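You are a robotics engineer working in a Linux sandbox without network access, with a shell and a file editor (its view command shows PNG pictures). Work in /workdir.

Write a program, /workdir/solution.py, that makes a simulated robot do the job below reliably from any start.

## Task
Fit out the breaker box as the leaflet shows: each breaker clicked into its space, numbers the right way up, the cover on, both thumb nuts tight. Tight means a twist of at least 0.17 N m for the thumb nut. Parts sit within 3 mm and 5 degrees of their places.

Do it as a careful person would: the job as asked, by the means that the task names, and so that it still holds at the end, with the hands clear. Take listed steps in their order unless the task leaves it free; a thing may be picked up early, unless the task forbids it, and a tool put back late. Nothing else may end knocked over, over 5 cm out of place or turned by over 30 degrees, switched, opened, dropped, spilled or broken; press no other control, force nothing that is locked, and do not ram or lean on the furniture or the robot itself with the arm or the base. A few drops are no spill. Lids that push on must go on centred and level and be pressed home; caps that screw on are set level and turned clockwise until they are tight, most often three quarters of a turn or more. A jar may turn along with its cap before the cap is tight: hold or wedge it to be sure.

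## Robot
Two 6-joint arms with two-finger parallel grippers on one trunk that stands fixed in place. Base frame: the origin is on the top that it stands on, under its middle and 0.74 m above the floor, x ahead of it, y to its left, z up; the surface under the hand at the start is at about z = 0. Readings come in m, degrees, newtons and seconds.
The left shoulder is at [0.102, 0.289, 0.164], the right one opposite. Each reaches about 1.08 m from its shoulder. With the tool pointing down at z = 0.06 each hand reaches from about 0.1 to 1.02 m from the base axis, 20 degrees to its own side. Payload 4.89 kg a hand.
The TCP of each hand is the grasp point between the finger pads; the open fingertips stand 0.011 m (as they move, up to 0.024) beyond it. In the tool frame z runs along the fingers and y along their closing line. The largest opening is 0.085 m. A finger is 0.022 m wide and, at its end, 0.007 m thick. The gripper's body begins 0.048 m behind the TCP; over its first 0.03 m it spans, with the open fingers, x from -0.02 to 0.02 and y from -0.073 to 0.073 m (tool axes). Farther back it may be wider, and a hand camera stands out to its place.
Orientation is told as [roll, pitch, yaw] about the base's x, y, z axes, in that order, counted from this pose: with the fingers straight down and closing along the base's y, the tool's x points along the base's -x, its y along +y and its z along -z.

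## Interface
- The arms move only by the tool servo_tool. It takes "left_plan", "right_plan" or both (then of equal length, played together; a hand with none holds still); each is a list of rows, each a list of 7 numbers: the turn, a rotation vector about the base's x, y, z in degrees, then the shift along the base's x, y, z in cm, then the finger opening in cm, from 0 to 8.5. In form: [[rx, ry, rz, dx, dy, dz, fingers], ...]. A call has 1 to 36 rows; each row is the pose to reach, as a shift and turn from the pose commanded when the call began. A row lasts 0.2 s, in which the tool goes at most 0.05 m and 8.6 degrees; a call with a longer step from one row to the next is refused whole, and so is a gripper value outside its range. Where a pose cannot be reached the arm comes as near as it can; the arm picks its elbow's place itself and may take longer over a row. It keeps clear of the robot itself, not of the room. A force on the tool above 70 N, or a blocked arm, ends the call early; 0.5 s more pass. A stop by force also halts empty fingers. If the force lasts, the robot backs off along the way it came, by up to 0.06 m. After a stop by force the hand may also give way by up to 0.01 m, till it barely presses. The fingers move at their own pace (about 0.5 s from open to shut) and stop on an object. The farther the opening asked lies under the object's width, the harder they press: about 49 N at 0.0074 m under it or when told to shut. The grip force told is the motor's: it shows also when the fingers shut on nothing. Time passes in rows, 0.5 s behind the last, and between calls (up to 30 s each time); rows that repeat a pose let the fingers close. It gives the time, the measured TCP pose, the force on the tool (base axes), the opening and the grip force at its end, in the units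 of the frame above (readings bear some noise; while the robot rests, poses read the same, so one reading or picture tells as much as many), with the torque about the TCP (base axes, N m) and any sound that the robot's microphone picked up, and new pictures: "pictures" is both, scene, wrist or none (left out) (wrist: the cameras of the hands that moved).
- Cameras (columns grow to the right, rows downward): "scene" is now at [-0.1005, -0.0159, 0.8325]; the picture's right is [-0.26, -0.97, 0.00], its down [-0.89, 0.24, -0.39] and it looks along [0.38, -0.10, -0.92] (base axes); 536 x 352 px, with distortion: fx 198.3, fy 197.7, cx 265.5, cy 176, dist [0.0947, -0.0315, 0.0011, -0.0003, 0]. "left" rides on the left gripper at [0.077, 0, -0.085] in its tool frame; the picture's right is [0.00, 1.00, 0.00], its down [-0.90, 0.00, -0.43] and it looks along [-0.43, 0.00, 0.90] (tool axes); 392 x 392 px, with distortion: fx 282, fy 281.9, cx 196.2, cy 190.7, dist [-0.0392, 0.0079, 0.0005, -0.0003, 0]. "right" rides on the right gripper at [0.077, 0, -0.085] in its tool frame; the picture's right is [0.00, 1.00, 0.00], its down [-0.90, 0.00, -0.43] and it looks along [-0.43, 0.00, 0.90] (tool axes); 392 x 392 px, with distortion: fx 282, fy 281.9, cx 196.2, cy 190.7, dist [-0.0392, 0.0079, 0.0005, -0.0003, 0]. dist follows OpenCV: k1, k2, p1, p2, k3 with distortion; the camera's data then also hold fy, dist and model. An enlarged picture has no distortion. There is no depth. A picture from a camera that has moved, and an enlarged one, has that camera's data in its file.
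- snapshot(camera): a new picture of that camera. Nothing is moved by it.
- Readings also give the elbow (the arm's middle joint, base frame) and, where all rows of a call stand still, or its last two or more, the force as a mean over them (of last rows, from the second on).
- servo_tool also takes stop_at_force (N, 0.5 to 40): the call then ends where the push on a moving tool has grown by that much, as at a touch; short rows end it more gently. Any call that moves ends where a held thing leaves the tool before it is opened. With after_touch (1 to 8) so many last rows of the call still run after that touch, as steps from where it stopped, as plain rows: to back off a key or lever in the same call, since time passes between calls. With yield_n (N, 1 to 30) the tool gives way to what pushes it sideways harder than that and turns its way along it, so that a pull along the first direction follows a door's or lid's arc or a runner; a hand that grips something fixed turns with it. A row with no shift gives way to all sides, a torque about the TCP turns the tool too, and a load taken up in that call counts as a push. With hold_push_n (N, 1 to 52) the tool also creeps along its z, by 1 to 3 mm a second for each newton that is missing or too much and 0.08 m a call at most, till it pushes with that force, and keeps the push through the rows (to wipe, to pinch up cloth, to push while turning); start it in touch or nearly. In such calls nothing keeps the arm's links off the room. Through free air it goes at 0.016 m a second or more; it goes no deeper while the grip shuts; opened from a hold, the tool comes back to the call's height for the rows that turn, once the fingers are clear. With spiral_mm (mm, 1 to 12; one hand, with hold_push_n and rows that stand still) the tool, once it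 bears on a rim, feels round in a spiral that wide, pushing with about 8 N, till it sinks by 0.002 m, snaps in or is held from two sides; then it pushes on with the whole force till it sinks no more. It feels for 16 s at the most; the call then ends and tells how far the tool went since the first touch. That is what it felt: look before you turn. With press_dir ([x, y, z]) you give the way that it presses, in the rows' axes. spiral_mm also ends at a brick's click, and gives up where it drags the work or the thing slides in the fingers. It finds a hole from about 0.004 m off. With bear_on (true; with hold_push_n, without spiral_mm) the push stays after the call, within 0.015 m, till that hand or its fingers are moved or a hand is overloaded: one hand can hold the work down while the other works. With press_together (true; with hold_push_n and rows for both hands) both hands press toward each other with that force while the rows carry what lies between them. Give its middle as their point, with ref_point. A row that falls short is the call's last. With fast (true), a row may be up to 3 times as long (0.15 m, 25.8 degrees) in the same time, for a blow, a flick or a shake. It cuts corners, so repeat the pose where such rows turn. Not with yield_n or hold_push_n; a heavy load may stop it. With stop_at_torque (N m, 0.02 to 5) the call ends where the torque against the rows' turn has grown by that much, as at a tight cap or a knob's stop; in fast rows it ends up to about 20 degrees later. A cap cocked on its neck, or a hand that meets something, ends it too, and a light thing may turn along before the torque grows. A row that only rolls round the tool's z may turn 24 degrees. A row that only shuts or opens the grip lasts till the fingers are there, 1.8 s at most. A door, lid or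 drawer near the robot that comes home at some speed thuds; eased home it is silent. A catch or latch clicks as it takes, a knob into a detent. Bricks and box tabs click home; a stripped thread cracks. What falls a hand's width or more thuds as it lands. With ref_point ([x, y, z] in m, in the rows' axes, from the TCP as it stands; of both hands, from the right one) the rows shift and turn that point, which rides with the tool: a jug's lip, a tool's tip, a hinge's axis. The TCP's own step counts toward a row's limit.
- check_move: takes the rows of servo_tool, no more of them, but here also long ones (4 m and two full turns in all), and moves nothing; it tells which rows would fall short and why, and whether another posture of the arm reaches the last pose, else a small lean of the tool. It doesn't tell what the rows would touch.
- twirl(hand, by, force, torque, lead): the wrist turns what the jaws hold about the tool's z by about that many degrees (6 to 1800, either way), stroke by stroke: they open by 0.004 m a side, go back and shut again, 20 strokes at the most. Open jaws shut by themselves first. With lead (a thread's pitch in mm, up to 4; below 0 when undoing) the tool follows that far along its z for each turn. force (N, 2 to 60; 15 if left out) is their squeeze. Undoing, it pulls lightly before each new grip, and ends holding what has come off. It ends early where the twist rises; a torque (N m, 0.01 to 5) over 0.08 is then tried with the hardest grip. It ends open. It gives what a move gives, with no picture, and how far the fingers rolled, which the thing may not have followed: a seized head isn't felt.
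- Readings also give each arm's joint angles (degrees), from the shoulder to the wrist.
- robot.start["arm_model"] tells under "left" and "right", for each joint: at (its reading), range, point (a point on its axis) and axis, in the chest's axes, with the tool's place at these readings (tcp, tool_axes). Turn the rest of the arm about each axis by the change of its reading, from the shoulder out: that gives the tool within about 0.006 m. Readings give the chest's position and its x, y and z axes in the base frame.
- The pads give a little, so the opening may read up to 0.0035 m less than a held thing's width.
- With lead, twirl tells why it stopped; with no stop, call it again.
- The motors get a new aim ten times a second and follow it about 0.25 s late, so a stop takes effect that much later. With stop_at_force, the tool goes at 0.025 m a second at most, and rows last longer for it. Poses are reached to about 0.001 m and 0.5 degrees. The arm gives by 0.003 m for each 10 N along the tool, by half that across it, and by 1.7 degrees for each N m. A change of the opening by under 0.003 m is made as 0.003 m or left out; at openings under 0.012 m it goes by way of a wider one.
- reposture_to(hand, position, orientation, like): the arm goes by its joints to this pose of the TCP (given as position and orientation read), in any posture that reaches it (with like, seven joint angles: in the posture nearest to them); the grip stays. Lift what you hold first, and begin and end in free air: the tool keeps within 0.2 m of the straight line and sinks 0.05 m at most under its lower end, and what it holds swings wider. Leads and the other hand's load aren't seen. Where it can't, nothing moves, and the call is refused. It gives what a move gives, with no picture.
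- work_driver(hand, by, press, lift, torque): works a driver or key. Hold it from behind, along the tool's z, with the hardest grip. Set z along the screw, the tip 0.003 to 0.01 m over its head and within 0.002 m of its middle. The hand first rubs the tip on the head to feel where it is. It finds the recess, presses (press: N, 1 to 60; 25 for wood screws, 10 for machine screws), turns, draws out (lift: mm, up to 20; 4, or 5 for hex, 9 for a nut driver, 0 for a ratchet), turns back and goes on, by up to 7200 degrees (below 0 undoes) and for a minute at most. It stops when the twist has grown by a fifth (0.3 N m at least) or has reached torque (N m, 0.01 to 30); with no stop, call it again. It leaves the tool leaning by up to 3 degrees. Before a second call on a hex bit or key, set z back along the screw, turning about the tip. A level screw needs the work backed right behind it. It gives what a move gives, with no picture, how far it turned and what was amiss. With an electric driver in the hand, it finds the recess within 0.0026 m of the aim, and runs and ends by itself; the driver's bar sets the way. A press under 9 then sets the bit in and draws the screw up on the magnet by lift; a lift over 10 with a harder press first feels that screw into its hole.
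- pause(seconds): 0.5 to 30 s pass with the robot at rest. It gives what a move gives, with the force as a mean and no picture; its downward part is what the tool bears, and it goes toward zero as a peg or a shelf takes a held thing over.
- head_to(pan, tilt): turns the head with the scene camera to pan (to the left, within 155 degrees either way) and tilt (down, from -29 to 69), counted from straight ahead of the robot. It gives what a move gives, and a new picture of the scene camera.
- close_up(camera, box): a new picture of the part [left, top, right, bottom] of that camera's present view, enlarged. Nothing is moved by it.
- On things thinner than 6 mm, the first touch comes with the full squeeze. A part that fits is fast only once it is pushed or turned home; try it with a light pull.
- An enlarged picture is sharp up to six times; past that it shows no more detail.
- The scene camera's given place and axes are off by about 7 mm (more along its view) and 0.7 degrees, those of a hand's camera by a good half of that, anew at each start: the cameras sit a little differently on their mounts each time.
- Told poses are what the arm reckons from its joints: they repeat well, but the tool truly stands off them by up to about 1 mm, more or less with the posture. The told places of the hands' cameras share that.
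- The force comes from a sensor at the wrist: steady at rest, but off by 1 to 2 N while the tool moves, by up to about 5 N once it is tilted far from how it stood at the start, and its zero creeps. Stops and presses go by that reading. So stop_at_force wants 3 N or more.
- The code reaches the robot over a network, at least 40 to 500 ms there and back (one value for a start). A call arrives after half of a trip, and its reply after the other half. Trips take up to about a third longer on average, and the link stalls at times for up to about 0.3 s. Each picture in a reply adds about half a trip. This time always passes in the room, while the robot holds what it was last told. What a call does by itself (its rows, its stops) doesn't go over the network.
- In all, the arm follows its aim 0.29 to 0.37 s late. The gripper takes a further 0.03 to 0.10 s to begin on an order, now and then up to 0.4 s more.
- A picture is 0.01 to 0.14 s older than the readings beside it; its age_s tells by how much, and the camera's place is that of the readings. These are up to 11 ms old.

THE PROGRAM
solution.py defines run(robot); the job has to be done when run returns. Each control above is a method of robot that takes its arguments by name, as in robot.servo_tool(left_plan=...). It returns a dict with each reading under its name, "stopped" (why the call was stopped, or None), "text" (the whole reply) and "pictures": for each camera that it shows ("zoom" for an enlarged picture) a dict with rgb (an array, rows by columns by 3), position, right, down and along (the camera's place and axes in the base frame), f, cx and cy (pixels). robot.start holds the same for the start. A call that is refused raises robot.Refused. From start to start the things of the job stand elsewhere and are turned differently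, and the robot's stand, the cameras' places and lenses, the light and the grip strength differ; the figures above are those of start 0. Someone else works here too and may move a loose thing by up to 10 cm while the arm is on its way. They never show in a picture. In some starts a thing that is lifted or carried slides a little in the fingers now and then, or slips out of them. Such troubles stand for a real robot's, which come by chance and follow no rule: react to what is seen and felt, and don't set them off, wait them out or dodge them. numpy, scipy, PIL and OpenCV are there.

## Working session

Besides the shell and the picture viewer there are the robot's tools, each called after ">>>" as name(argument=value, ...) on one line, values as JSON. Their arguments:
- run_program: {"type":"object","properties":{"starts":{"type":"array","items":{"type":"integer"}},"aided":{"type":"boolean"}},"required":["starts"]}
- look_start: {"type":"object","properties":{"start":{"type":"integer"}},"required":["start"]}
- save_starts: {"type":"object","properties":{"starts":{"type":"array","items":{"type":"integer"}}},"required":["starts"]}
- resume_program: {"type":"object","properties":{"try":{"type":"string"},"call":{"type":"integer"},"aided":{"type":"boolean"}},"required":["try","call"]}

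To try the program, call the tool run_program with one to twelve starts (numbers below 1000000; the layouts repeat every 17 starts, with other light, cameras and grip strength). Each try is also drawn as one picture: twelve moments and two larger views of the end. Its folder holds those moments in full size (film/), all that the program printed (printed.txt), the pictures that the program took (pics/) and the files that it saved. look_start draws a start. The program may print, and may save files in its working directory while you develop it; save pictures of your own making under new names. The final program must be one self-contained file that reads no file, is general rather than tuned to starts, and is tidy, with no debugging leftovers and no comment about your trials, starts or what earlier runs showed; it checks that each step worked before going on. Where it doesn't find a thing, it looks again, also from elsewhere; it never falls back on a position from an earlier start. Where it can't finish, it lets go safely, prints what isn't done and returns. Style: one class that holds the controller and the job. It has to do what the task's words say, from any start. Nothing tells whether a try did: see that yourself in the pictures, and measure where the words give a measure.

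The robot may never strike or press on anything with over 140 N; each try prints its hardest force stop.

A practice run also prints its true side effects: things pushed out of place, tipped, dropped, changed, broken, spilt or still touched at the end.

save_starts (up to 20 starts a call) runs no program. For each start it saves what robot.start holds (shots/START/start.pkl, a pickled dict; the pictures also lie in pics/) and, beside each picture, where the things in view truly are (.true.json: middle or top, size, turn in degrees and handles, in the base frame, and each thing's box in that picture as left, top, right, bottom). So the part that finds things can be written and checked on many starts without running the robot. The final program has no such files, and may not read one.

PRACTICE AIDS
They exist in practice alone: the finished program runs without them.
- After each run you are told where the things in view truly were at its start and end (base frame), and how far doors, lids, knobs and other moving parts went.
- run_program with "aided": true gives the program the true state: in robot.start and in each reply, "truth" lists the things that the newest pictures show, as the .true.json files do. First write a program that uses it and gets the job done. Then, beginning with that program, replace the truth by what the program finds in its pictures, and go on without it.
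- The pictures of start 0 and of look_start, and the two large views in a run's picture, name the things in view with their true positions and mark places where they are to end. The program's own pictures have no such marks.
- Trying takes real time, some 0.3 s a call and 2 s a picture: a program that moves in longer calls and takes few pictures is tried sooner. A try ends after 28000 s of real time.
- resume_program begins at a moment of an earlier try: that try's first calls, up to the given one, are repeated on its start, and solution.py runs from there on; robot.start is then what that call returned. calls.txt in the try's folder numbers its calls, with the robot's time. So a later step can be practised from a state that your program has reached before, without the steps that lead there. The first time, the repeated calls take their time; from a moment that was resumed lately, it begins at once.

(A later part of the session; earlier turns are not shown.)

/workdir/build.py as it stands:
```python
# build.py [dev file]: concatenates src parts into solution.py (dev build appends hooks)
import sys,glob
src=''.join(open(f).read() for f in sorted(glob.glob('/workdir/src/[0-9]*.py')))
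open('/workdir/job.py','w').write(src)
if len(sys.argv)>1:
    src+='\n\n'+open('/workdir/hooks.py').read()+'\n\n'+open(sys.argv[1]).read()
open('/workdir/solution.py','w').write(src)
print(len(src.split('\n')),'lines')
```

```bash
cd /workdir && python build.py && awk 'length>120' solution.py | wc -l && grep -n "print(\|open(\|pickle\|import " solution.py | head -40 && python -m pyflakes solution.py 2>&1 | head; sed -n 1,330p solution.py
```

```text
1866 lines
0
6:import itertools
7:from types import SimpleNamespace as Record
9:import cv2
10:import numpy as np
11:from scipy.spatial.transform import Rotation
1758:        print(f"Trouble: {trouble}.")
1856:            print("Done: the breakers have clicked in, the cover is on and both nuts are tight.")
1858:            print(f"Stopped, as {trouble}. Not done: {', '.join(step[0] for step in left)}.")
python3.13: No module named pyflakes
"""Fits out a breaker box: seven breakers, the cover and two thumb nuts.

Lengths are in metres unless a name or comment says mm; poses are 4 x 4 matrices in the base frame.
A solid is a rounded cuboid, kept as one row: centre (3), axes (9), half sizes (3), radius (1).
"""
import itertools
from types import SimpleNamespace as Record

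import cv2
import numpy as np
from scipy.spatial.transform import Rotation


class BreakerBoxJob:
    """The controller of the two arms, their cameras' geometry, and the job itself."""

    TOOL_DOWN = np.diag([-1.0, 1.0, -1.0, 1.0])
    CAMERA_MOUNT = np.array([[0, -0.90273, -0.43021, 0.077], [1, 0, 0, 0],
                             [0, -0.43021, 0.90273, -0.085], [0, 0, 0, 1]])
    WIDE = 0.085
    ROW_STEP, ROW_TURN, ROWS_PER_CALL = 0.047, 8.2, 34
    TRAVEL_GAPS, SELF_GAP, HOVER, TOUCH_DOWN = (0.018, 0.013, 0.015, 0), 0.006, 0.06, (0, 0, 0.003)
    NUT_TORQUES, TIME_LIMIT = (0.32, 0.26, 0.21), 5000
    TINTS = ("wood", "grey", "dark", "light", "red", "yellow", "blue", "copper", "brass")
    SPACES = (("ground-fault", -88.9), ("single", -63.5), ("double", -25.4), ("ground-fault", 12.7),
              ("single", 38.1), ("single", 63.5), ("ground-fault", 88.9))
    BREAKERS = ("double", "ground-fault", "single")
    PARTS = {"double": 1, "ground-fault": 3, "single": 3, "cover": 1, "nut": 2}
    AREAS = {"left": (0.0, 0.58, 0.0, 0.56), "middle": (0.03, 0.6, -0.3, 0.3), "right": (-0.08, 0.52, -0.6, -0.05),
             "far left": (0.3, 0.8, 0.1, 0.7), "far right": (0.3, 0.8, -0.7, -0.1), "near": (-0.2, 0.2, -0.35, 0.35)}

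    def __init__(self, robot):
        self.robot = robot
        self.state, self.heard = robot.start, ""
        self.random = np.random.default_rng(0)
        self.arms = [self.make_arm(name) for name in ("left", "right")]
        self.head = Record(name="scene", mount=np.eye(4), wood=None, pose=None)
        self.things, self.box, self.box_known = [], None, True
        self.lost, self.unsearched = None, []
        self.surface, self.uneven = None, []
        self.table = self.blocks([(-2000, 2000, -2000, 2000, -100, 0)])
        self.furniture = self.blocks([(500, 900, -700, 60, 400, 520), (455, 900, -1000, -560, 0, 1200),
                                      (-600, 900, -1400, -1020, 0, 1200)])
        self.mast = np.array([self.capsule((0, 0, 0), (0, 0, 0.12), 0.05), *self.blocks([(-40, 60, -25, 25, 90, 170)]),
                              self.capsule((-0.03, 0, 0.16), (-0.15, 0, 0.72), 0.035),
                              self.capsule((-0.15, 0, 0.76), (-0.12, 0, 0.87), 0.08)])
        self.guard = self.blocks([(-8, 8, -49, 49, -40, 2), (-9, 9, -73, 73, -88, -47), (40, 87, -10, 10, -96, -86)])
        self.models = {"double": self.breaker_model(25.1, "dark", "red"),
                       "ground-fault": self.breaker_model(12.4, "light", "yellow"),
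                       "single": self.breaker_model(12.4, "dark", "blue"), "box": self.box_model(),
                       "cover": self.cover_model(), "nut": self.nut_model(), "leaflet": self.leaflet_model()}

    # ------------------------------------------------------------------ geometry

    @staticmethod
    def frame(shift=(0, 0, 0), turn=(0, 0, 0)):
        """A pose from a shift and a rotation vector in degrees."""
        pose = np.eye(4)
        pose[:3, :3] = cv2.Rodrigues(np.radians(np.array(turn, float)))[0]
        pose[:3, 3] = shift
        return pose

    @staticmethod
    def carry(pose, points):
        return points @ pose[:3, :3].T + pose[:3, 3]

    @staticmethod
    def shifted(pose, shift):
        moved = pose.copy()
        moved[:3, 3] += shift
        return moved

    @staticmethod
    def difference(first, second):
        """The shift and the turn (a rotation vector in degrees) that lead from one pose to another."""
        turn = Rotation.from_matrix(second[:3, :3] @ first[:3, :3].T).as_rotvec(degrees=True)
        return second[:3, 3] - first[:3, 3], turn

    @staticmethod
    def apart(first, second):
        """The distance and the angle in degrees between two poses."""
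        cosine = (np.sum(first[:3, :3] * second[:3, :3]) - 1) / 2
        return np.linalg.norm(first[:3, 3] - second[:3, 3]), np.degrees(np.arccos(min(1.0, max(-1.0, cosine))))

    @staticmethod
    def cross(a, b):
        return a[..., [1, 2, 0]] * b[..., [2, 0, 1]] - a[..., [2, 0, 1]] * b[..., [1, 2, 0]]

    @staticmethod
    def unit(vectors):
        return vectors / (np.linalg.norm(vectors, axis=-1, keepdims=True) + 1e-12)

    @staticmethod
    def blocks(extents):
        """Solids from (x0, x1, y0, y1, z0, z1) in mm."""
        ends = np.array(extents, float).reshape(-1, 3, 2) / 1000
        axes = np.tile(np.eye(3).ravel(), (len(ends), 1))
        return np.column_stack([ends.mean(2), axes, abs(ends[:, :, 1] - ends[:, :, 0]) / 2, np.zeros(len(ends))])

    @staticmethod
    def capsule(start, end, radius):
        half = (np.array(end, float) - start) / 2
        length = np.sqrt(half @ half)
        x, y, z = half / length
        flat = np.hypot(x, y)
        c, s = (x / flat, y / flat) if flat > 1e-6 else (1.0, 0.0)
        return np.array([*(start + half), -s, -z * c, x, c, -z * s, y, 0, flat, z, 0, 0, length, radius])

    def placed(self, pose, solids):
        axes = (pose[:3, :3] @ solids[:, 3:12].reshape(-1, 3, 3)).reshape(-1, 9)
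        return np.column_stack([self.carry(pose, solids[:, :3]), axes, solids[:, 12:]])

    def gap(self, first, second, enough=0.04):
        """The least distance between two sets of solids, told up to `enough`; below zero they overlap."""
        turns = second[:, 3:12].reshape(-1, 3, 3)
        local = (first[None, :, :3] - second[:, None, :3]) @ turns
        coarse = np.linalg.norm(np.maximum(abs(local) - second[:, None, 12:15], 0), axis=2)
        j, i = np.nonzero(coarse - second[:, 15:] - np.linalg.norm(first[:, 12:15], axis=1) - first[:, 15] < enough)
        if not len(i):
            return enough
        axes = np.swapaxes(first[i, 3:12].reshape(-1, 3, 3), 1, 2) @ turns[j]
        centre, own, other = local[j, i][:, None], first[i, None, 12:15], second[j, None, 12:15]
        back = np.swapaxes(axes, 1, 2)
        point = centre
        for _ in range(4):
            point = centre + np.clip((np.clip(point, -other, other) - centre) @ back, -own, own) @ axes
        crossed = self.cross(axes[:, :, None], np.eye(3)).reshape(-1, 9, 3)
        ways = self.unit(np.concatenate([np.broadcast_to(np.eye(3), axes.shape), axes, crossed,
                                         point - np.clip(point, -other, other)], axis=1))
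        spread = (abs(ways @ back) * own).sum(2) + (abs(ways) * other).sum(2)
        spans = np.where(abs(ways).max(2) > 0.5, abs((ways * centre).sum(2)) - spread, -1.0)
        return min(enough, (spans.max(1) - first[i, 15] - second[j, 15]).min())

    # ------------------------------------------------------------------ the arms

    def make_arm(self, name):
        model = self.state["arm_model"][name]
        chest = np.array(self.state["chest position"])
        points, axes = np.array(model["point"]) + chest, np.array(model["axis"])
        arm = Record(name=name, base=points[0], side=np.sign(axes[0, 2]), grip=self.WIDE, load=None,
                     mount=self.CAMERA_MOUNT, wood=None, failed=[], trail=[])
        arm.upper = np.linalg.norm(np.cross(points[3] - points[1], axes[1]))
        arm.fore = np.linalg.norm(np.cross(points[4] - points[3], axes[1]))
        arm.offsets = [(points[i] - points[0]) @ axes[1] for i in (1, 3, 5)]
        arm.wrist = abs((points[6] - points[5]) @ axes[5])
        arm.hand = (np.array(model["tcp"]) + chest - points[5]) @ np.array(model["tool_axes"])[2]
        arm.limits = np.radians(np.array(model["range"])[[0, 1, 3, 4, 5, 6]] + [3, -3])
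        arm.limits[2, 0], arm.limits[4] = np.radians(20), np.radians([22, 158])
        arm.aim = self.tool(arm)
        return arm

    def reading(self, arm, name):
        return np.array(self.state[f"{arm.name}_{name}"])

    def tool(self, arm):
        pose = self.frame(self.reading(arm, "position"))
        pose[:3, :3] = Rotation.from_euler("xyz", self.reading(arm, "orientation"), degrees=True).as_matrix()
        return pose @ self.TOOL_DOWN

    def angles(self, arm):
        return np.radians(self.reading(arm, "joint angles")[[0, 1, 3, 4, 5, 6]])

    def other(self, arm):
        return self.arms[arm is self.arms[0]]

    def forward(self, arm, angles):
        """The tool's pose, and the arm's skeleton: its sideways axis, the elbow and the two wrist points."""
        heading = arm.side * angles[0]
        out = np.array([np.cos(heading), np.sin(heading), 0])
        across, up = np.array([-out[1], out[0], 0]), np.array([0, 0, 1.0])
        leans = (angles[1], angles[1] + angles[2], angles[1] + angles[2] - angles[3] + np.pi / 2)
        upper, fore, wrist = (np.cos(lean) * up + np.sin(lean) * out for lean in leans)
        elbow = arm.base + arm.upper * upper
        knuckle = elbow + arm.fore * fore
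        centre = knuckle + arm.offsets[2] * across + arm.wrist * wrist
        z = np.sin(angles[4]) * self.cross(across, wrist) + arm.side * np.cos(angles[4]) * across
        x = -np.cos(angles[5]) * wrist - np.sin(arm.side * angles[5]) * self.cross(z, wrist)
        pose = np.eye(4)
        pose[:3] = np.column_stack([x, self.cross(z, x), z, centre + arm.hand * z])
        return pose, (across, elbow, knuckle, centre)

    def inverse(self, arm, pose):
        """The joint angles for a tool pose, elbow up and clear of limits and singular postures, or None."""
        z = pose[:3, 2]
        centre = pose[:3, 3] - arm.hand * z - arm.base
        radius = np.hypot(centre[0], centre[1])
        if radius < np.hypot(arm.offsets[2], 0.09):
            return None
        heading = np.arctan2(centre[1], centre[0]) - np.arcsin(arm.offsets[2] / radius)
        out = np.array([np.cos(heading), np.sin(heading), 0])
        across = np.array([-out[1], out[0], 0])
        wrist = self.unit(self.cross(z, across))
        knuckle = centre - arm.wrist * wrist
        reach, height = knuckle @ out, knuckle[2]
        cosine = (reach ** 2 + height ** 2 - arm.upper ** 2 - arm.fore ** 2) / (2 * arm.upper * arm.fore)
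        if abs(cosine) > 1:
            return None
        elbow = np.arccos(cosine)
        shoulder = np.arctan2(reach, height) - np.arctan2(arm.fore * np.sin(elbow), arm.upper + arm.fore * cosine)
        lean = np.arctan2(-wrist[2], wrist @ out) + np.pi / 2
        angles = np.array([arm.side * ((heading + np.pi) % (2 * np.pi) - np.pi), shoulder, elbow,
                           shoulder + elbow + np.pi / 2 - lean,
                           np.arctan2(z @ self.cross(across, wrist), arm.side * z @ across),
                           arm.side * np.arctan2(-pose[:3, 0] @ self.cross(z, wrist), -pose[:3, 0] @ wrist)])
        return angles if ((angles > arm.limits[:, 0]) & (angles < arm.limits[:, 1])).all() else None

    def links(self, arm, angles):
        """The tool's pose and the arm's solids: column, shoulder, upper arm, elbow, forearm and four at the wrist."""
        pose, (across, elbow, knuckle, centre) = self.forward(arm, angles)
        inward, z = across * arm.side, pose[:3, 2]
        upper, middle, outer = (offset * across for offset in arm.offsets)
        return pose, np.array([
            self.capsule(arm.base * [1, 1, 0], arm.base + [0, 0, 0.02], 0.065),
            self.capsule(arm.base + 0.04 * inward, arm.base + 0.16 * inward, 0.06),
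            self.capsule(arm.base + upper, elbow + upper, 0.052),
            self.capsule(elbow + 0.03 * inward, elbow + 0.15 * inward, 0.06),
            self.capsule(elbow + middle, knuckle + middle, 0.04),
            self.capsule(knuckle - 0.015 * inward, knuckle + outer, 0.042),
            self.capsule(knuckle + outer, centre, 0.042),
            self.capsule(centre - 0.02 * z, centre + 0.1 * z, 0.042),
            self.capsule(centre + 0.1 * z, centre + 0.14 * z, 0.043)])

    @staticmethod
    def fingertip(opening):
        """How far the fingertips stand beyond the TCP at this opening."""
        return 0.011 + np.sqrt(0.05715 ** 2 - (opening / 2 - 0.005) ** 2) - 0.04313

    def gripper(self, opening):
        """The fingers, their linkage and the camera as solids in the tool's frame."""
        half, tip = opening * 500, self.fingertip(opening) * 1000
        finger = [(-11, 11, half, half + 7.5, tip - 38, tip), (-11, 11, half, half + 14, tip - 40, tip - 20),
                  (-19, 19, half, half + 22, tip - 55, tip - 37), (-14, 14, half, half + 31, tip - 62, tip - 44),
                  (-19, 19, 0, max(half + 31, 52), -70, -46)]
        mirrored = [(a, b, -c, -d, e, f) for a, b, c, d, e, f in finger]
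        solids = self.blocks(finger + mirrored + [(-20, 20, -73, 73, -100, -60), (30, 105, -25, 25, -125, -70)])
        solids[-2:, 15] = 0.006
        return solids

    def obstacles(self, *without):
        """The solids of the table, the furniture and all known things but those named or held."""
        left_out = [*without, *(arm.load.thing for arm in self.arms if arm.load)]
        return np.vstack([self.table, self.furniture] + [
            self.placed(thing.pose, thing.model.solids) for thing in self.things
            if not any(thing is other for other in left_out)])

    def body(self, arm, angles=None):
        pose, links = self.links(arm, self.angles(arm) if angles is None else angles)
        return np.vstack([links, self.placed(pose, self.gripper(self.WIDE))])

    def parked_body(self, arm):
        return self.body(arm, self.parking(arm))

    def room(self, arm, angles, opening, obstacles, held=None, neighbour=None):
        """Three gaps of a posture: of hand and load from the obstacles, of the arm, and of the load from the robot.

        The arm's gap is what is left beyond the margins that the robot's own guard keeps round its links.
        """
        pose, links = self.links(arm, angles)
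        hand, guard = self.placed(pose, self.gripper(opening)), np.vstack([links[1:], self.placed(pose, self.guard)])
        neighbour = self.body(self.other(arm)) if neighbour is None else neighbour
        own = min(self.gap(first, second, margin + 0.02) - margin for first, second, margin in (
            (links[1:], obstacles, 0.006), (links[4:5], obstacles, 0.026), (guard, self.mast, 0.004),
            (guard, neighbour, 0.022), (guard[4:], links[:3], 0.025),
            (np.vstack([links[8:], hand]), links[3:5], 0.006)))
        if held is None:
            return self.gap(hand, obstacles), own, 0.04
        load, robot = self.placed(pose, held), np.vstack([links[:5], neighbour])
        housings = robot[[1, 2, 3, 6, 7, 8]] + np.eye(16)[15] * 0.022
        from_robot = self.gap(load, np.vstack([robot, housings, self.mast]))
        return self.gap(np.vstack([hand, load]), obstacles), own, from_robot

    def parking(self, arm):
        """The posture in which an arm waits behind the work, out of the other's way."""
        return np.radians([-155, -27, 122, 95, 90, 0])

    # ------------------------------------------------------------------ moving

    def call(self, name, **arguments):
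        reply = getattr(self.robot, name)(**arguments)
        if "left_position" in reply:
            self.state = reply
        self.heard += "".join(line for line in reply["text"].splitlines() if "heard" in line)
        return reply

    def plan_rows(self, arm, poses):
        """As many of the tool poses as fit into one call, as that call's argument."""
        steps = itertools.takewhile(lambda step: np.linalg.norm(step[1]) < 168,
                                    (self.difference(arm.aim, pose) for pose in poses[:self.ROWS_PER_CALL]))
        return {f"{arm.name}_plan": [np.r_[turn, shift * 100, arm.grip * 100].tolist() for shift, turn in steps]}

    def play(self, arm, poses, **options):
        """Takes the tool through some poses. Tells whether a force or a touch has stopped it early."""
        while poses:
            rows = self.plan_rows(arm, poses)
            reply, count = self.call("servo_tool", **rows, **options), len(rows[f"{arm.name}_plan"])
            arm.aim, poses = poses[count - 1], poses[count:]
            distance, angle = self.apart(arm.aim, self.tool(arm))
            short = "out of reach" in reply["text"] and (distance > 0.003 or angle > 2)
            if reply["stopped"] or short:
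                arm.aim = self.tool(arm)
            if arm.load:
                self.check_grip(arm, "left the tool" in (reply["stopped"] or ""))
            if reply["stopped"]:
                return True
            if short:
                raise RuntimeError(f"the {arm.name} arm fell short of its aim")
        return False

    def reaches(self, arm, *stops):
        """Whether the robot itself holds that the tool can go along straight lines to these poses."""
        poses = [pose for ends in zip((arm.aim, *stops), stops) for pose in self.line(*ends, 0.02)]
        return "fall short" not in self.call("check_move", **self.plan_rows(arm, poses))["text"]

    def line(self, start, goal, step):
        shift, turn = self.difference(start, goal)
        count = int(max(np.linalg.norm(shift) / step, np.linalg.norm(turn) / self.ROW_TURN)) + 1
        rotation = self.shifted(start, -start[:3, 3])
        return [self.frame(start[:3, 3] + shift * part, turn * part) @ rotation
                for part in np.arange(1, count + 1) / count]

    def slide(self, arm, goal, step=0.03, **options):
        """Moves the tool along a straight line."""
        return self.play(arm, self.line(arm.aim, goal, step) + [goal], **options)

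    def set_grip(self, arm, opening):
        arm.grip = min(self.WIDE, max(0.0, opening))
        self.play(arm, [arm.aim] * 2)

    def sweep(self, arm, start, goal):
        """Postures along a straight joint move, each no more than a row from the one before."""
```

>>> run_program(starts=[332,333,334,335,336,337,338,339,340,341,342,343], aided=false)

```text
start 332: the program ran to its end; ended at 1159 s after 379 calls; force stops 0; side effects: none; picture: runs/037_start332/film.png
truly, at the start (base frame, m): breaker box middle [0.278, -0.032, 0.034], turned -26.0 degrees; slotted steel cover middle [0.325, -0.404, 0.036], turned -93.0 degrees; ground-fault breaker middle [0.244, 0.197, 0.044], turned -85.0 degrees; single breaker middle [0.372, 0.372, 0.021], turned 43.0 degrees; double breaker middle [0.228, 0.338, 0.034], turned 63.0 degrees; ground-fault breaker middle [0.344, 0.315, 0.044], turned -85.0 degrees; single breaker middle [0.432, 0.251, 0.016], turned 5.0 degrees; single breaker middle [0.238, 0.258, 0.044], turned -85.0 degrees; ground-fault breaker middle [0.349, 0.257, 0.044], turned -85.0 degrees; thumb nut middle [0.186, -0.293, 0.017], turned -32.0 degrees; leaflet middle [0.554, -0.073, 0.133], turned -91.0 degrees; breaker board middle [0.292, 0.281, 0.005], turned -85.0 degrees
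truly, at the end (base frame, m): breaker box middle [0.278, -0.031, 0.034], turned -26.0 degrees; slotted steel cover middle [0.277, -0.031, 0.07], turned -26.0 degrees; ground-fault breaker middle [0.289, -0.037, 0.046], turned -26.0 degrees; single breaker middle [0.335, -0.059, 0.046], turned -26.0 degrees; double breaker middle [0.255, -0.02, 0.046], turned -26.0 degrees; ground-fault breaker middle [0.198, 0.008, 0.046], turned -26.0 degrees; single breaker middle [0.312, -0.048, 0.046], turned -26.0 degrees; single breaker middle [0.221, -0.004, 0.046], turned -26.0 degrees; ground-fault breaker middle [0.358, -0.07, 0.046], turned -26.0 degrees; thumb nut middle [0.308, 0.03, 0.067], turned 17.0 degrees; thumb nut middle [0.248, -0.093, 0.067], turned -35.0 degrees
Trouble: the fingers missed the nut.
Done: the breakers have clicked in, the cover is on and both nuts are tight.

start 333: the program ran to its end; ended at 1371 s after 471 calls; force stops 0; side effects: none; picture: runs/037_start333/film.png
truly, at the start (base frame, m): breaker box middle [0.291, -0.021, 0.034], turned -162.0 degrees; slotted steel cover middle [0.332, -0.284, 0.036], turned -91.0 degrees; ground-fault breaker middle [0.244, 0.175, 0.021], turned -142.0 degrees; single breaker middle [0.33, 0.396, 0.017], turned 90.0 degrees; double breaker middle [0.201, 0.32, 0.034], turned 165.0 degrees; ground-fault breaker middle [0.341, 0.263, 0.021], turned -85.0 degrees; single breaker middle [0.386, 0.166, 0.021], turned -53.0 degrees; single breaker middle [0.23, 0.242, 0.044], turned -90.0 degrees; ground-fault breaker middle [0.418, 0.243, 0.013], turned -3.0 degrees; thumb nut middle [0.114, -0.248, 0.008], turned 177.0 degrees; leaflet middle [0.56, -0.05, 0.133],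 turned -90.0 degrees; breaker board middle [0.285, 0.26, 0.005], turned -90.0 degrees
truly, at the end (base frame, m): breaker box middle [0.289, -0.02, 0.034], turned -162.0 degrees; slotted steel cover middle [0.289, -0.021, 0.07], turned -163.0 degrees; ground-fault breaker middle [0.205, -0.047, 0.046], turned -162.0 degrees; single breaker middle [0.229, -0.04, 0.046], turned -162.0 degrees; double breaker middle [0.314, -0.013, 0.046], turned -162.0 degrees; ground-fault breaker middle [0.374, 0.007, 0.046], turned -162.0 degrees; single breaker middle [0.253, -0.032, 0.046], turned -162.0 degrees; single breaker middle [0.35, -0.001, 0.046], turned -162.0 degrees; ground-fault breaker middle [0.277, -0.024, 0.046], turned -162.0 degrees; thumb nut middle [0.31, -0.085, 0.067], turned 179.0 degrees; thumb nut middle [0.269, 0.044, 0.067], turned 27.0 degrees
Done: the breakers have clicked in, the cover is on and both nuts are tight.

start 334: the program ran to its end; ended at 1286 s after 414 calls; force stops 0; side effects: none; picture: runs/037_start334/film.png
truly, at the start (base frame, m): breaker box middle [0.272, -0.022, 0.034], turned -167.0 degrees; slotted steel cover middle [0.336, -0.356, 0.036], turned -103.0 degrees; ground-fault breaker middle [0.241, 0.187, 0.044], turned -93.0 degrees; single breaker middle [0.409, 0.39, 0.018], turned 87.0 degrees; double breaker middle [0.218, 0.392, 0.032], turned 107.0 degrees; ground-fault breaker middle [0.357, 0.29, 0.044], turned -93.0 degrees; single breaker middle [0.371, 0.164, 0.021], turned -83.0 degrees; single breaker middle [0.244, 0.249, 0.044], turned -93.0 degrees; ground-fault breaker middle [0.424, 0.217, 0.018], turned -3.0 degrees; thumb nut middle [0.007, -0.266, 0.008],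 turned -26.0 degrees; cover board middle [0.307, -0.349, 0.012], turned -103.0 degrees; breaker board middle [0.3, 0.264, 0.005], turned -93.0 degrees
truly, at the end (base frame, m): breaker box middle [0.271, -0.022, 0.034], turned -167.0 degrees; slotted steel cover middle [0.27, -0.022, 0.07], turned -167.0 degrees; ground-fault breaker middle [0.259, -0.025, 0.046], turned -167.0 degrees; single breaker middle [0.209, -0.036, 0.046], turned -167.0 degrees; double breaker middle [0.296, -0.016, 0.046], turned -167.0 degrees; ground-fault breaker middle [0.357, -0.002, 0.046], turned -167.0 degrees; single breaker middle [0.234, -0.031, 0.046], turned -167.0 degrees; single breaker middle [0.333, -0.008, 0.046], turned -166.0 degrees; ground-fault breaker middle [0.184, -0.042, 0.046], turned -167.0 degrees; thumb nut middle [0.286, -0.088, 0.067], turned -15.0 degrees; thumb nut middle [0.255, 0.044, 0.067], turned -171.0 degrees
Trouble: the single can't be set down there as it sits in the fingers.
Done: the breakers have clicked in, the cover is on and both nuts are tight.

start 335: the program ran to its end; ended at 1043 s after 342 calls; force stops 0; side effects: none; picture: runs/037_start335/film.png
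truly, at the start (base frame, m): breaker box middle [0.271, -0.056, 0.034], turned 162.0 degrees; slotted steel cover middle [0.324, -0.387, 0.036], turned -83.0 degrees; ground-fault breaker middle [0.239, 0.178, 0.044], turned -84.0 degrees; single breaker middle [0.288, 0.37, 0.021], turned 96.0 degrees; double breaker middle [0.151, 0.304, 0.03], turned -174.0 degrees; ground-fault breaker middle [0.337, 0.299, 0.044], turned -84.0 degrees; single breaker middle [0.334, 0.166, 0.021], turned -86.0 degrees; single breaker middle [0.233, 0.24, 0.044], turned -84.0 degrees; ground-fault breaker middle [0.343, 0.241, 0.044], turned -84.0 degrees; thumb nut middle [0.15, -0.231, 0.008], turned 57.0 degrees; thumb nut middle [0.044, -0.231, 0.008], turned -119.0 degrees; leaflet middle [0.544, -0.053, 0.133], turned -90.0 degrees; cover board middle [0.294, -0.391, 0.012], turned -83.0 degrees; work light cord middle [0.819, -0.436, 0.052]
truly, at the end (base frame, m): breaker box middle [0.27, -0.055, 0.034], turned 162.0 degrees; slotted steel cover middle [0.271, -0.055, 0.07], turned 162.0 degrees; ground-fault breaker middle [0.186, -0.028, 0.046], turned 162.0 degrees; single breaker middle [0.21, -0.035, 0.046], turned 162.0 degrees; double breaker middle [0.294, -0.063, 0.046], turned 162.0 degrees; ground-fault breaker middle [0.355, -0.082, 0.046], turned 162.0 degrees; single breaker middle [0.234, -0.043, 0.046], turned 162.0 degrees; single breaker middle [0.331, -0.075, 0.046], turned 162.0 degrees; ground-fault breaker middle [0.258, -0.051, 0.046], turned 162.0 degrees; thumb nut middle [0.249, -0.12, 0.067], turned 52.0 degrees; thumb nut middle [0.291, 0.01, 0.067], turned -140.0 degrees
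Done: the breakers have clicked in, the cover is on and both nuts are tight.

start 336: the program ran to its end; ended at 1113 s after 361 calls; force stops 0; side effects: none; picture: runs/037_start336/film.png
truly, at the start (base frame, m): breaker box middle [0.313, 0.043, 0.034], turned 5.0 degrees; slotted steel cover middle [0.343, -0.291, 0.036], turned -91.0 degrees; ground-fault breaker middle [0.23, 0.18, 0.044], turned -90.0 degrees; single breaker middle [0.403, 0.387, 0.018], turned 43.0 degrees; ground-fault breaker middle [0.417, 0.271, 0.018], turned 0.0 degrees; single breaker middle [0.34, 0.174, 0.044], turned -90.0 degrees; single breaker middle [0.23, 0.242, 0.044], turned -90.0 degrees; ground-fault breaker middle [0.34, 0.231, 0.044], turned -90.0 degrees; thumb nut middle [0.123, -0.221, 0.008], turned -31.0 degrees; thumb nut middle [0.221, -0.232, 0.017], turned -8.0 degrees; leaflet middle [0.56, -0.05, 0.133], turned -90.0 degrees; breaker board middle [0.285, 0.26, 0.005], turned -90.0 degrees
truly, at the end (base frame, m): breaker box middle [0.312, 0.043, 0.034], turned 6.0 degrees; slotted steel cover middle [0.311, 0.043, 0.07], turned 6.0 degrees; ground-fault breaker middle [0.324, 0.044, 0.046], turned 6.0 degrees; single breaker middle [0.375, 0.049, 0.046], turned 5.0 degrees; double breaker middle [0.287, 0.04, 0.046], turned 6.0 degrees; ground-fault breaker middle [0.4, 0.051, 0.046], turned 5.0 degrees; single breaker middle [0.35, 0.046, 0.046], turned 6.0 degrees; single breaker middle [0.249, 0.036, 0.046], turned 5.0 degrees; ground-fault breaker middle [0.223, 0.034, 0.046], turned 5.0 degrees; thumb nut middle [0.318, -0.025, 0.067], turned -17.0 degrees; thumb nut middle [0.305, 0.11, 0.067], turned -41.0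 degrees
Trouble: the ground-fault has been moved.
Done: the breakers have clicked in, the cover is on and both nuts are tight.

start 337: the program ran to its end; ended at 1359 s after 480 calls; force stops 0; side effects: none; picture: runs/037_start337/film.png
truly, at the start (base frame, m): breaker box middle [0.308, 0.008, 0.034], turned 169.0 degrees; slotted steel cover middle [0.316, -0.293, 0.036], turned -83.0 degrees; ground-fault breaker middle [0.21, 0.271, 0.044], turned -94.0 degrees; single breaker middle [0.332, 0.428, 0.044], turned -94.0 degrees; double breaker middle [0.205, 0.424, 0.034], turned 55.0 degrees; ground-fault breaker middle [0.328, 0.372, 0.044], turned -94.0 degrees; single breaker middle [0.319, 0.257, 0.044], turned -94.0 degrees; single breaker middle [0.215, 0.333, 0.044], turned -94.0 degrees; ground-fault breaker middle [0.299, 0.316, 0.021], turned 129.0 degrees; thumb nut middle [0.113, -0.18, 0.008], turned 155.0 degrees; thumb nut middle [0.018, -0.206, 0.008], turned 38.0 degrees; leaflet middle [0.56, 0.05, 0.133], turned -90.0 degrees; breaker board middle [0.271, 0.347, 0.005], turned -94.0 degrees
truly, at the end (base frame, m): breaker box middle [0.307, 0.009, 0.034], turned 169.0 degrees; slotted steel cover middle [0.307, 0.009, 0.07], turned 169.0 degrees; ground-fault breaker middle [0.294, 0.011, 0.046], turned 169.0 degrees; single breaker middle [0.369, -0.003, 0.046], turned 169.0 degrees; double breaker middle [0.332, 0.004, 0.046], turned 169.0 degrees; ground-fault breaker middle [0.394, -0.008, 0.046], turned 169.0 degrees; single breaker middle [0.245, 0.021, 0.046], turned 169.0 degrees; single breaker middle [0.269, 0.016, 0.046], turned 169.0 degrees; ground-fault breaker middle [0.22, 0.026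, 0.046], turned 169.0 degrees; thumb nut middle [0.294, -0.058, 0.067], turned 163.0 degrees; thumb nut middle [0.32, 0.076, 0.067], turned 25.0 degrees
Trouble: the single has slipped out.
Trouble: the single has slipped out.
Trouble: the single has slipped out.
Done: the breakers have clicked in, the cover is on and both nuts are tight.

start 338: the program ran to its end; ended at 1269 s after 375 calls; force stops 0; side effects: none; picture: runs/037_start338/film.png
truly, at the start (base frame, m): breaker box middle [0.278, 0.049, 0.034], turned -77.0 degrees; slotted steel cover middle [0.333, -0.274, 0.036], turned -92.0 degrees; ground-fault breaker middle [0.232, 0.265, 0.044], turned -91.0 degrees; single breaker middle [0.417, 0.464, 0.018], turned 35.0 degrees; ground-fault breaker middle [0.345, 0.371, 0.044], turned -91.0 degrees; single breaker middle [0.367, 0.257, 0.021], turned 158.0 degrees; single breaker middle [0.245, 0.326, 0.021], turned -2.0 degrees; ground-fault breaker middle [0.343, 0.313, 0.044], turned -91.0 degrees; thumb nut middle [0.15, -0.188, 0.008], turned 109.0 degrees; thumb nut middle [0.215, -0.333, 0.017], turned -120.0 degrees; cover board middle [0.303, -0.274, 0.012], turned -92.0 degrees; work light cord middle [0.819, -0.336, 0.052]; leaflet middle [0.551, 0.051, 0.133], turned -91.0 degrees
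truly, at the end (base frame, m): breaker box middle [0.277, 0.049, 0.034], turned -78.0 degrees; slotted steel cover middle [0.276, 0.05, 0.07], turned -78.0 degrees; ground-fault breaker middle [0.28, 0.037, 0.046], turned -78.0 degrees; single breaker middle [0.285, 0.012, 0.046], turned -78.0 degrees; double breaker middle [0.271, 0.074, 0.046], turned -78.0 degrees; ground-fault breaker middle [0.296, -0.037, 0.046], turned -78.0 degrees; single breaker middle [0.291, -0.013, 0.046], turned -78.0 degrees; single breaker middle [0.263, 0.111, 0.046], turned -77.0 degrees; ground-fault breaker middle [0.258, 0.136, 0.046], turned -78.0 degrees; thumb nut middle [0.343, 0.064, 0.067], turned 130.0 degrees; thumb nut middle [0.211, 0.035, 0.067], turned -71.0 degrees
Trouble: the left arm doesn't reach the single that way.
Done: the breakers have clicked in, the cover is on and both nuts are tight.

start 339: the program ran to its end; ended at 2115 s after 666 calls; force stops 0; side effects: none; picture: runs/037_start339/film.png
truly, at the start (base frame, m): breaker box middle [0.304, -0.029, 0.034], turned -105.0 degrees; slotted steel cover middle [0.347, -0.369, 0.036], turned -92.0 degrees; ground-fault breaker middle [0.225, 0.163, 0.044], turned -88.0 degrees; single breaker middle [0.332, 0.367, 0.019], turned 92.0 degrees; double breaker middle [0.149, 0.295, 0.03], turned -178.0 degrees; ground-fault breaker middle [0.295, 0.286, 0.021], turned 144.0 degrees; single breaker middle [0.41, 0.17, 0.018], turned 2.0 degrees; single breaker middle [0.222, 0.225, 0.044], turned -88.0 degrees; ground-fault breaker middle [0.333, 0.218, 0.044], turned -88.0 degrees; thumb nut middle [0.147, -0.319, 0.008], turned -102.0 degrees; leaflet middle [0.56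, -0.05, 0.133], turned -90.0 degrees; cover board middle [0.317, -0.368, 0.012], turned -92.0 degrees
truly, at the end (base frame, m): breaker box middle [0.305, -0.029, 0.034], turned -105.0 degrees; slotted steel cover middle [0.305, -0.029, 0.07], turned -105.0 degrees; ground-fault breaker middle [0.301, -0.041, 0.046], turned -105.0 degrees; single breaker middle [0.288, -0.09, 0.046], turned -105.0 degrees; double breaker middle [0.311, -0.005, 0.046], turned -105.0 degrees; ground-fault breaker middle [0.282, -0.115, 0.046], turned -105.0 degrees; single breaker middle [0.295, -0.066, 0.046], turned -105.0 degrees; single breaker middle [0.321, 0.032, 0.046], turned -105.0 degrees; ground-fault breaker middle [0.327, 0.057, 0.046], turned -105.0 degrees; thumb nut middle [0.239, -0.012, 0.067], turned -112.0 degrees; thumb nut middle [0.37, -0.047, 0.066], turned -79.0 degrees
Trouble: a finger met something on its way to the single.
Trouble: the single has slipped out.
Trouble: the right arm doesn't reach the nut that way.
Trouble: the right arm doesn't reach the nut that way.
Trouble: the right arm doesn't reach the nut that way.
Trouble: the right arm doesn't reach the nut that way.
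Trouble: the right arm doesn't reach the nut that way.
Trouble: the right arm doesn't reach the nut that way.
Trouble: the right arm doesn't reach the nut that way.
Trouble: the right arm fell short of its aim.
Trouble: the nut has slipped out.
Trouble: the right arm doesn't reach the nut that way.
Trouble: the right arm doesn't reach the nut that way.
Trouble: the right arm doesn't reach the nut that way.
Done: the breakers have clicked in, the cover is on and both nuts are tight.

start 340: the program ran to its end; ended at 1227 s after 442 calls; force stops 0; side effects: none; picture: runs/037_start340/film.png
truly, at the start (base frame, m): breaker box middle [0.256, -0.09, 0.034], turned -87.0 degrees; slotted steel cover middle [0.298, -0.455, 0.036], turned -95.0 degrees; ground-fault breaker middle [0.156, 0.144, 0.044], turned -93.0 degrees; single breaker middle [0.343, 0.349, 0.017], turned 55.0 degrees; double breaker middle [0.156, 0.287, 0.034], turned 166.0 degrees; ground-fault breaker middle [0.285, 0.269, 0.021], turned 39.0 degrees; single breaker middle [0.341, 0.132, 0.018], turned -3.0 degrees; single breaker middle [0.132, 0.212, 0.021], turned 140.0 degrees; ground-fault breaker middle [0.269, 0.189, 0.044], turned -93.0 degrees; thumb nut middle [0.122, -0.283, 0.008], turned 161.0 degrees; leaflet middle [0.51, -0.1, 0.133], turned -90.0 degrees
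truly, at the end (base frame, m): breaker box middle [0.256, -0.089, 0.034], turned -87.0 degrees; slotted steel cover middle [0.255, -0.089, 0.07], turned -87.0 degrees; ground-fault breaker middle [0.256, -0.102, 0.046], turned -86.0 degrees; single breaker middle [0.259, -0.152, 0.046], turned -87.0 degrees; double breaker middle [0.254, -0.063, 0.046], turned -86.0 degrees; ground-fault breaker middle [0.261, -0.178, 0.046], turned -86.0 degrees; single breaker middle [0.258, -0.127, 0.046], turned -86.0 degrees; single breaker middle [0.252, -0.025, 0.046], turned -87.0 degrees; ground-fault breaker middle [0.25, 0.0, 0.046], turned -87.0 degrees; thumb nut middle [0.323, -0.085, 0.067], turned 172.0 degrees; thumb nut middle [0.188, -0.093, 0.067], turned 117.0 degrees
Trouble: the double has been moved.
Done: the breakers have clicked in, the cover is on and both nuts are tight.

start 341: the program ran to its end; ended at 1249 s after 454 calls; force stops 0; side effects: none; picture: runs/037_start341/film.png
truly, at the start (base frame, m): breaker box middle [0.262, -0.005, 0.034], turned 38.0 degrees; slotted steel cover middle [0.334, -0.343, 0.036], turned -85.0 degrees; ground-fault breaker middle [0.199, 0.206, 0.021], turned -108.0 degrees; single breaker middle [0.309, 0.437, 0.018], turned 95.0 degrees; double breaker middle [0.223, 0.441, 0.026], turned 90.0 degrees; ground-fault breaker middle [0.365, 0.39, 0.021], turned 84.0 degrees; single breaker middle [0.34, 0.224, 0.044], turned -90.0 degrees; single breaker middle [0.207, 0.291, 0.021], turned 120.0 degrees; ground-fault breaker middle [0.426, 0.296, 0.017], turned 0.0 degrees; thumb nut middle [0.022, -0.204, 0.008], turned 52.0 degrees; leaflet middle [0.56, 0.0, 0.133], turned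 -90.0 degrees; breaker board middle [0.285, 0.31, 0.005], turned -90.0 degrees
truly, at the end (base frame, m): breaker box middle [0.261, -0.005, 0.034], turned 37.0 degrees; slotted steel cover middle [0.26, -0.005, 0.07], turned 37.0 degrees; ground-fault breaker middle [0.331, 0.048, 0.046], turned 37.0 degrees; single breaker middle [0.291, 0.018, 0.046], turned 37.0 degrees; double breaker middle [0.24, -0.021, 0.046], turned 37.0 degrees; ground-fault breaker middle [0.271, 0.002, 0.046], turned 37.0 degrees; single breaker middle [0.21, -0.044, 0.046], turned 37.0 degrees; single breaker middle [0.311, 0.033, 0.046], turned 37.0 degrees; ground-fault breaker middle [0.19, -0.059, 0.046], turned 37.0 degrees; thumb nut middle [0.219, 0.049, 0.067], turned 69.0 degrees; thumb nut middle [0.302, -0.059, 0.067], turned 143.0 degrees
Trouble: the ground-fault has slipped out.
Done: the breakers have clicked in, the cover is on and both nuts are tight.

start 342: the program ran to its end; ended at 1299 s after 468 calls; force stops 0; side effects: none; picture: runs/037_start342/film.png
truly, at the start (base frame, m): breaker box middle [0.278, -0.056, 0.034], turned -153.0 degrees; slotted steel cover middle [0.342, -0.345, 0.036], turned -92.0 degrees; ground-fault breaker middle [0.23, 0.18, 0.044], turned -90.0 degrees; single breaker middle [0.413, 0.404, 0.012], turned -73.0 degrees; double breaker middle [0.255, 0.348, 0.034], turned 90.0 degrees; ground-fault breaker middle [0.361, 0.281, 0.021], turned -72.0 degrees; single breaker middle [0.316, 0.138, 0.019], turned -90.0 degrees; single breaker middle [0.24, 0.256, 0.021], turned 107.0 degrees; ground-fault breaker middle [0.34, 0.231, 0.044], turned -90.0 degrees; thumb nut middle [0.15, -0.249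, 0.008], turned 6.0 degrees; leaflet middle [0.546, 0.0, 0.133], turned -90.0 degrees; breaker board middle [0.285, 0.26, 0.005], turned -90.0 degrees
truly, at the end (base frame, m): breaker box middle [0.278, -0.056, 0.034], turned -153.0 degrees; slotted steel cover middle [0.278, -0.056, 0.07], turned -153.0 degrees; ground-fault breaker middle [0.357, -0.015, 0.046], turned -152.0 degrees; single breaker middle [0.244, -0.074, 0.046], turned -152.0 degrees; double breaker middle [0.3, -0.044, 0.046], turned -153.0 degrees; ground-fault breaker middle [0.199, -0.097, 0.046], turned -153.0 degrees; single breaker middle [0.334, -0.027, 0.046], turned -152.0 degrees; single breaker middle [0.222, -0.085, 0.046], turned -153.0 degrees; ground-fault breaker middle [0.267, -0.062, 0.046], turned -152.0 degrees; thumb nut middle [0.309, -0.116, 0.067], turned 0.0 degrees; thumb nut middle [0.247, 0.004, 0.067], turned -174.0 degrees
Trouble: the double has slipped out.
Trouble: the single has slipped out.
Done: the breakers have clicked in, the cover is on and both nuts are tight.

start 343: the program ran to its end; ended at 1418 s after 579 calls; force stops 0; side effects: none; picture: runs/037_start343/film.png
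truly, at the start (base frame, m): breaker box middle [0.264, -0.023, 0.034], turned 144.0 degrees; slotted steel cover middle [0.331, -0.344, 0.036], turned -101.0 degrees; ground-fault breaker middle [0.24, 0.171, 0.044], turned -84.0 degrees; single breaker middle [0.331, 0.348, 0.044], turned -84.0 degrees; ground-fault breaker middle [0.337, 0.291, 0.044], turned -84.0 degrees; single breaker middle [0.384, 0.172, 0.021], turned -74.0 degrees; single breaker middle [0.233, 0.232, 0.044], turned -84.0 degrees; ground-fault breaker middle [0.344, 0.234, 0.044], turned -84.0 degrees; thumb nut middle [0.211, -0.225, 0.017], turned 149.0 degrees; thumb nut middle [0.199, -0.342, 0.017], turned -32.0 degrees; leaflet middle [0.56, -0.05, 0.133], turned -90.0 degrees; cover board middle [0.302, -0.338, 0.012], turned -101.0 degrees; breaker board middle [0.286, 0.257, 0.005], turned -84.0 degrees; work light cord middle [0.819, -0.436, 0.052]
truly, at the end (base frame, m): breaker box middle [0.263, -0.023, 0.034], turned 144.0 degrees; slotted steel cover middle [0.263, -0.022, 0.07], turned 144.0 degrees; ground-fault breaker middle [0.335, -0.075, 0.046], turned 144.0 degrees; single breaker middle [0.232, 0.0, 0.046], turned 144.0 degrees; double breaker middle [0.283, -0.038, 0.046], turned 144.0 degrees; ground-fault breaker middle [0.253, -0.015, 0.046], turned 144.0 degrees; single breaker middle [0.212, 0.015, 0.046], turned 144.0 degrees; single breaker middle [0.314, -0.06, 0.046], turned 144.0 degrees; ground-fault breaker middle [0.191, 0.03, 0.046], turned 144.0 degrees; thumb nut middle [0.223, -0.078, 0.067], turned -179.0 degrees; thumb nut middle [0.303, 0.032, 0.067], turned 18.0 degrees
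Trouble: the ground-fault doesn't go into its place.
Trouble: the ground-fault doesn't go into its place.
Done: the breakers have clicked in, the cover is on and both nuts are tight.
```

```bash
cd /workdir && cat tmp/chk23.py | head -40; ls runs/037_start339; cat runs/037_start339/printed.txt
```

```text
import numpy as np
# start: box(x,y,yaw), cover, then (kind,x,y,yaw) ..., nuts ; all z were 0.046 / 0.070 / 0.067
D={
200:"312 43 5|c 312 43 5|g 325 44 5|s 376 49 6|d 287 41 6|g 401 52 5|s 350 47 5|s 249 37 5|g 224 35 6|n 319 -24 0|n 306 111 0",
201:"306 9 169|c 306 9 168|g 294 11 168|s 269 16 169|d 331 4 169|g 393 -9 169|s 368 -4 169|s 244 21 169|g 219 26 169|n 293 -58 0|n 320 75 0",
202:"277 49 -77|c 276 49 -78|g 296 -38 -77|s 285 12 -78|d 271 74 -77|g 279 37 -77|s 290 -13 -77|s 263 111 -78|g 257 136 -78|n 343 64 0|n 210 34 0",
203:"304 -29 -105|c 303 -29 -105|g 301 -41 -105|s 288 -90 -105|d 310 -4 -105|g 281 -115 -105|s 294 -66 -105|s 320 32 -105|g 326 57 -105|n 238 -12 0|n 370 -46 0",
204:"255 -89 -87|c 255 -88 -86|g 256 -101 -86|s 259 -152 -86|d 254 -63 -86|g 261 -177 -86|s 258 -127 -86|s 252 -25 -86|g 250 0 -86|n 323 -84 0|n 188 -93 0",
205:"258 -7 37|c 257 -7 37|g 268 0 37|s 288 16 37|d 237 -23 37|g 329 46 37|s 207 -46 37|s 308 31 37|g 187 -61 37|n 217 47 0|n 299 -62 0",
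206:"278 -56 -152|c 277 -57 -152|g 356 -15 -152|s 244 -74 -152|d 300 -45 -152|g 199 -98 -152|s 334 -27 -152|s 221 -86 -152|g 266 -62 -152|n 309 -117 0|n 246 4 0",
207:"263 -22 144|c 263 -22 144|g 191 30 143|s 232 0 143|d 283 -37 144|g 253 -15 143|s 212 15 143|s 314 -60 144|g 335 -75 144|n 223 -77 0|n 303 33 0",
208:"293 -17 -17|c 293 -17 -17|g 378 -43 -17|s 354 -36 -17|d 269 -10 -17|g 208 8 -17|s 233 1 -17|s 330 -29 -17|g 306 -21 -17|n 313 48 0|n 274 -83 0",
209:"307 -57 -121|c 307 -58 -121|g 260 -133 -121|s 273 -111 -121|d 320 -35 -121|g 353 19 -121|s 287 -90 -121|s 340 -3 -121|g 300 -68 -121|n 249 -22 0|n 365 -93 0",
210:"286 -82 -9|c 286 -82 -9|g 299 -84 -9|s 324 -89 -9|d 261 -78 -9|g 198 -68 -9|s 223 -72 -9|s 349 -93 -9|g 374 -97 -9|n 275 -150 0|n 297 -15 0",
211:"266 -70 31|c 266 -69 31|g 342 -24 31|s 320 -37 30|d 244 -82 31|g 189 -115 31|s 298 -50 31|s 211 -102 30|g 277 -63 31|n 300 -128 0|n 231 -11 0"}
P={'c':[(0,0)],'d':[(-25.4,0)],'g':[(-88.9,0),(12.7,0),(88.9,0)],'s':[(-63.5,0),(38.1,0),(63.5,0)],'n':[(0,68),(0,-68)]}
for s,t in D.items():
    p=t.split('|'); bx,by,a=map(float,p[0].split()); c,sn=np.cos(np.radians(a)),np.sin(np.radians(a)); E=[];A=[];used=set()
    for q in p[1:]:
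        k,x,y,w=q.split(); x,y=float(x)-bx,float(y)-by; l=np.array([c*x+sn*y,-sn*x+c*y]); d=np.linalg.norm(np.array(P[k])-l,axis=1)
        E.append(d.min()); used.add((k,d.argmin()))
        if k!='n': A.append(abs((float(w)-a+180)%360-180))
    print(s,'places filled',len(used),'worst mm %.1f'%max(E),'worst deg',max(A))
calls.txt
film
film.png
pics
printed.txt
solution.py
Trouble: a finger met something on its way to the single.
Trouble: the single has slipped out.
Trouble: the right arm doesn't reach the nut that way.
Trouble: the right arm doesn't reach the nut that way.
Trouble: the right arm doesn't reach the nut that way.
Trouble: the right arm doesn't reach the nut that way.
Trouble: the right arm doesn't reach the nut that way.
Trouble: the right arm doesn't reach the nut that way.
Trouble: the right arm doesn't reach the nut that way.
Trouble: the right arm fell short of its aim.
Trouble: the nut has slipped out.
Trouble: the right arm doesn't reach the nut that way.
Trouble: the right arm doesn't reach the nut that way.
Trouble: the right arm doesn't reach the nut that way.
Done: the breakers have clicked in, the cover is on and both nuts are tight.
```

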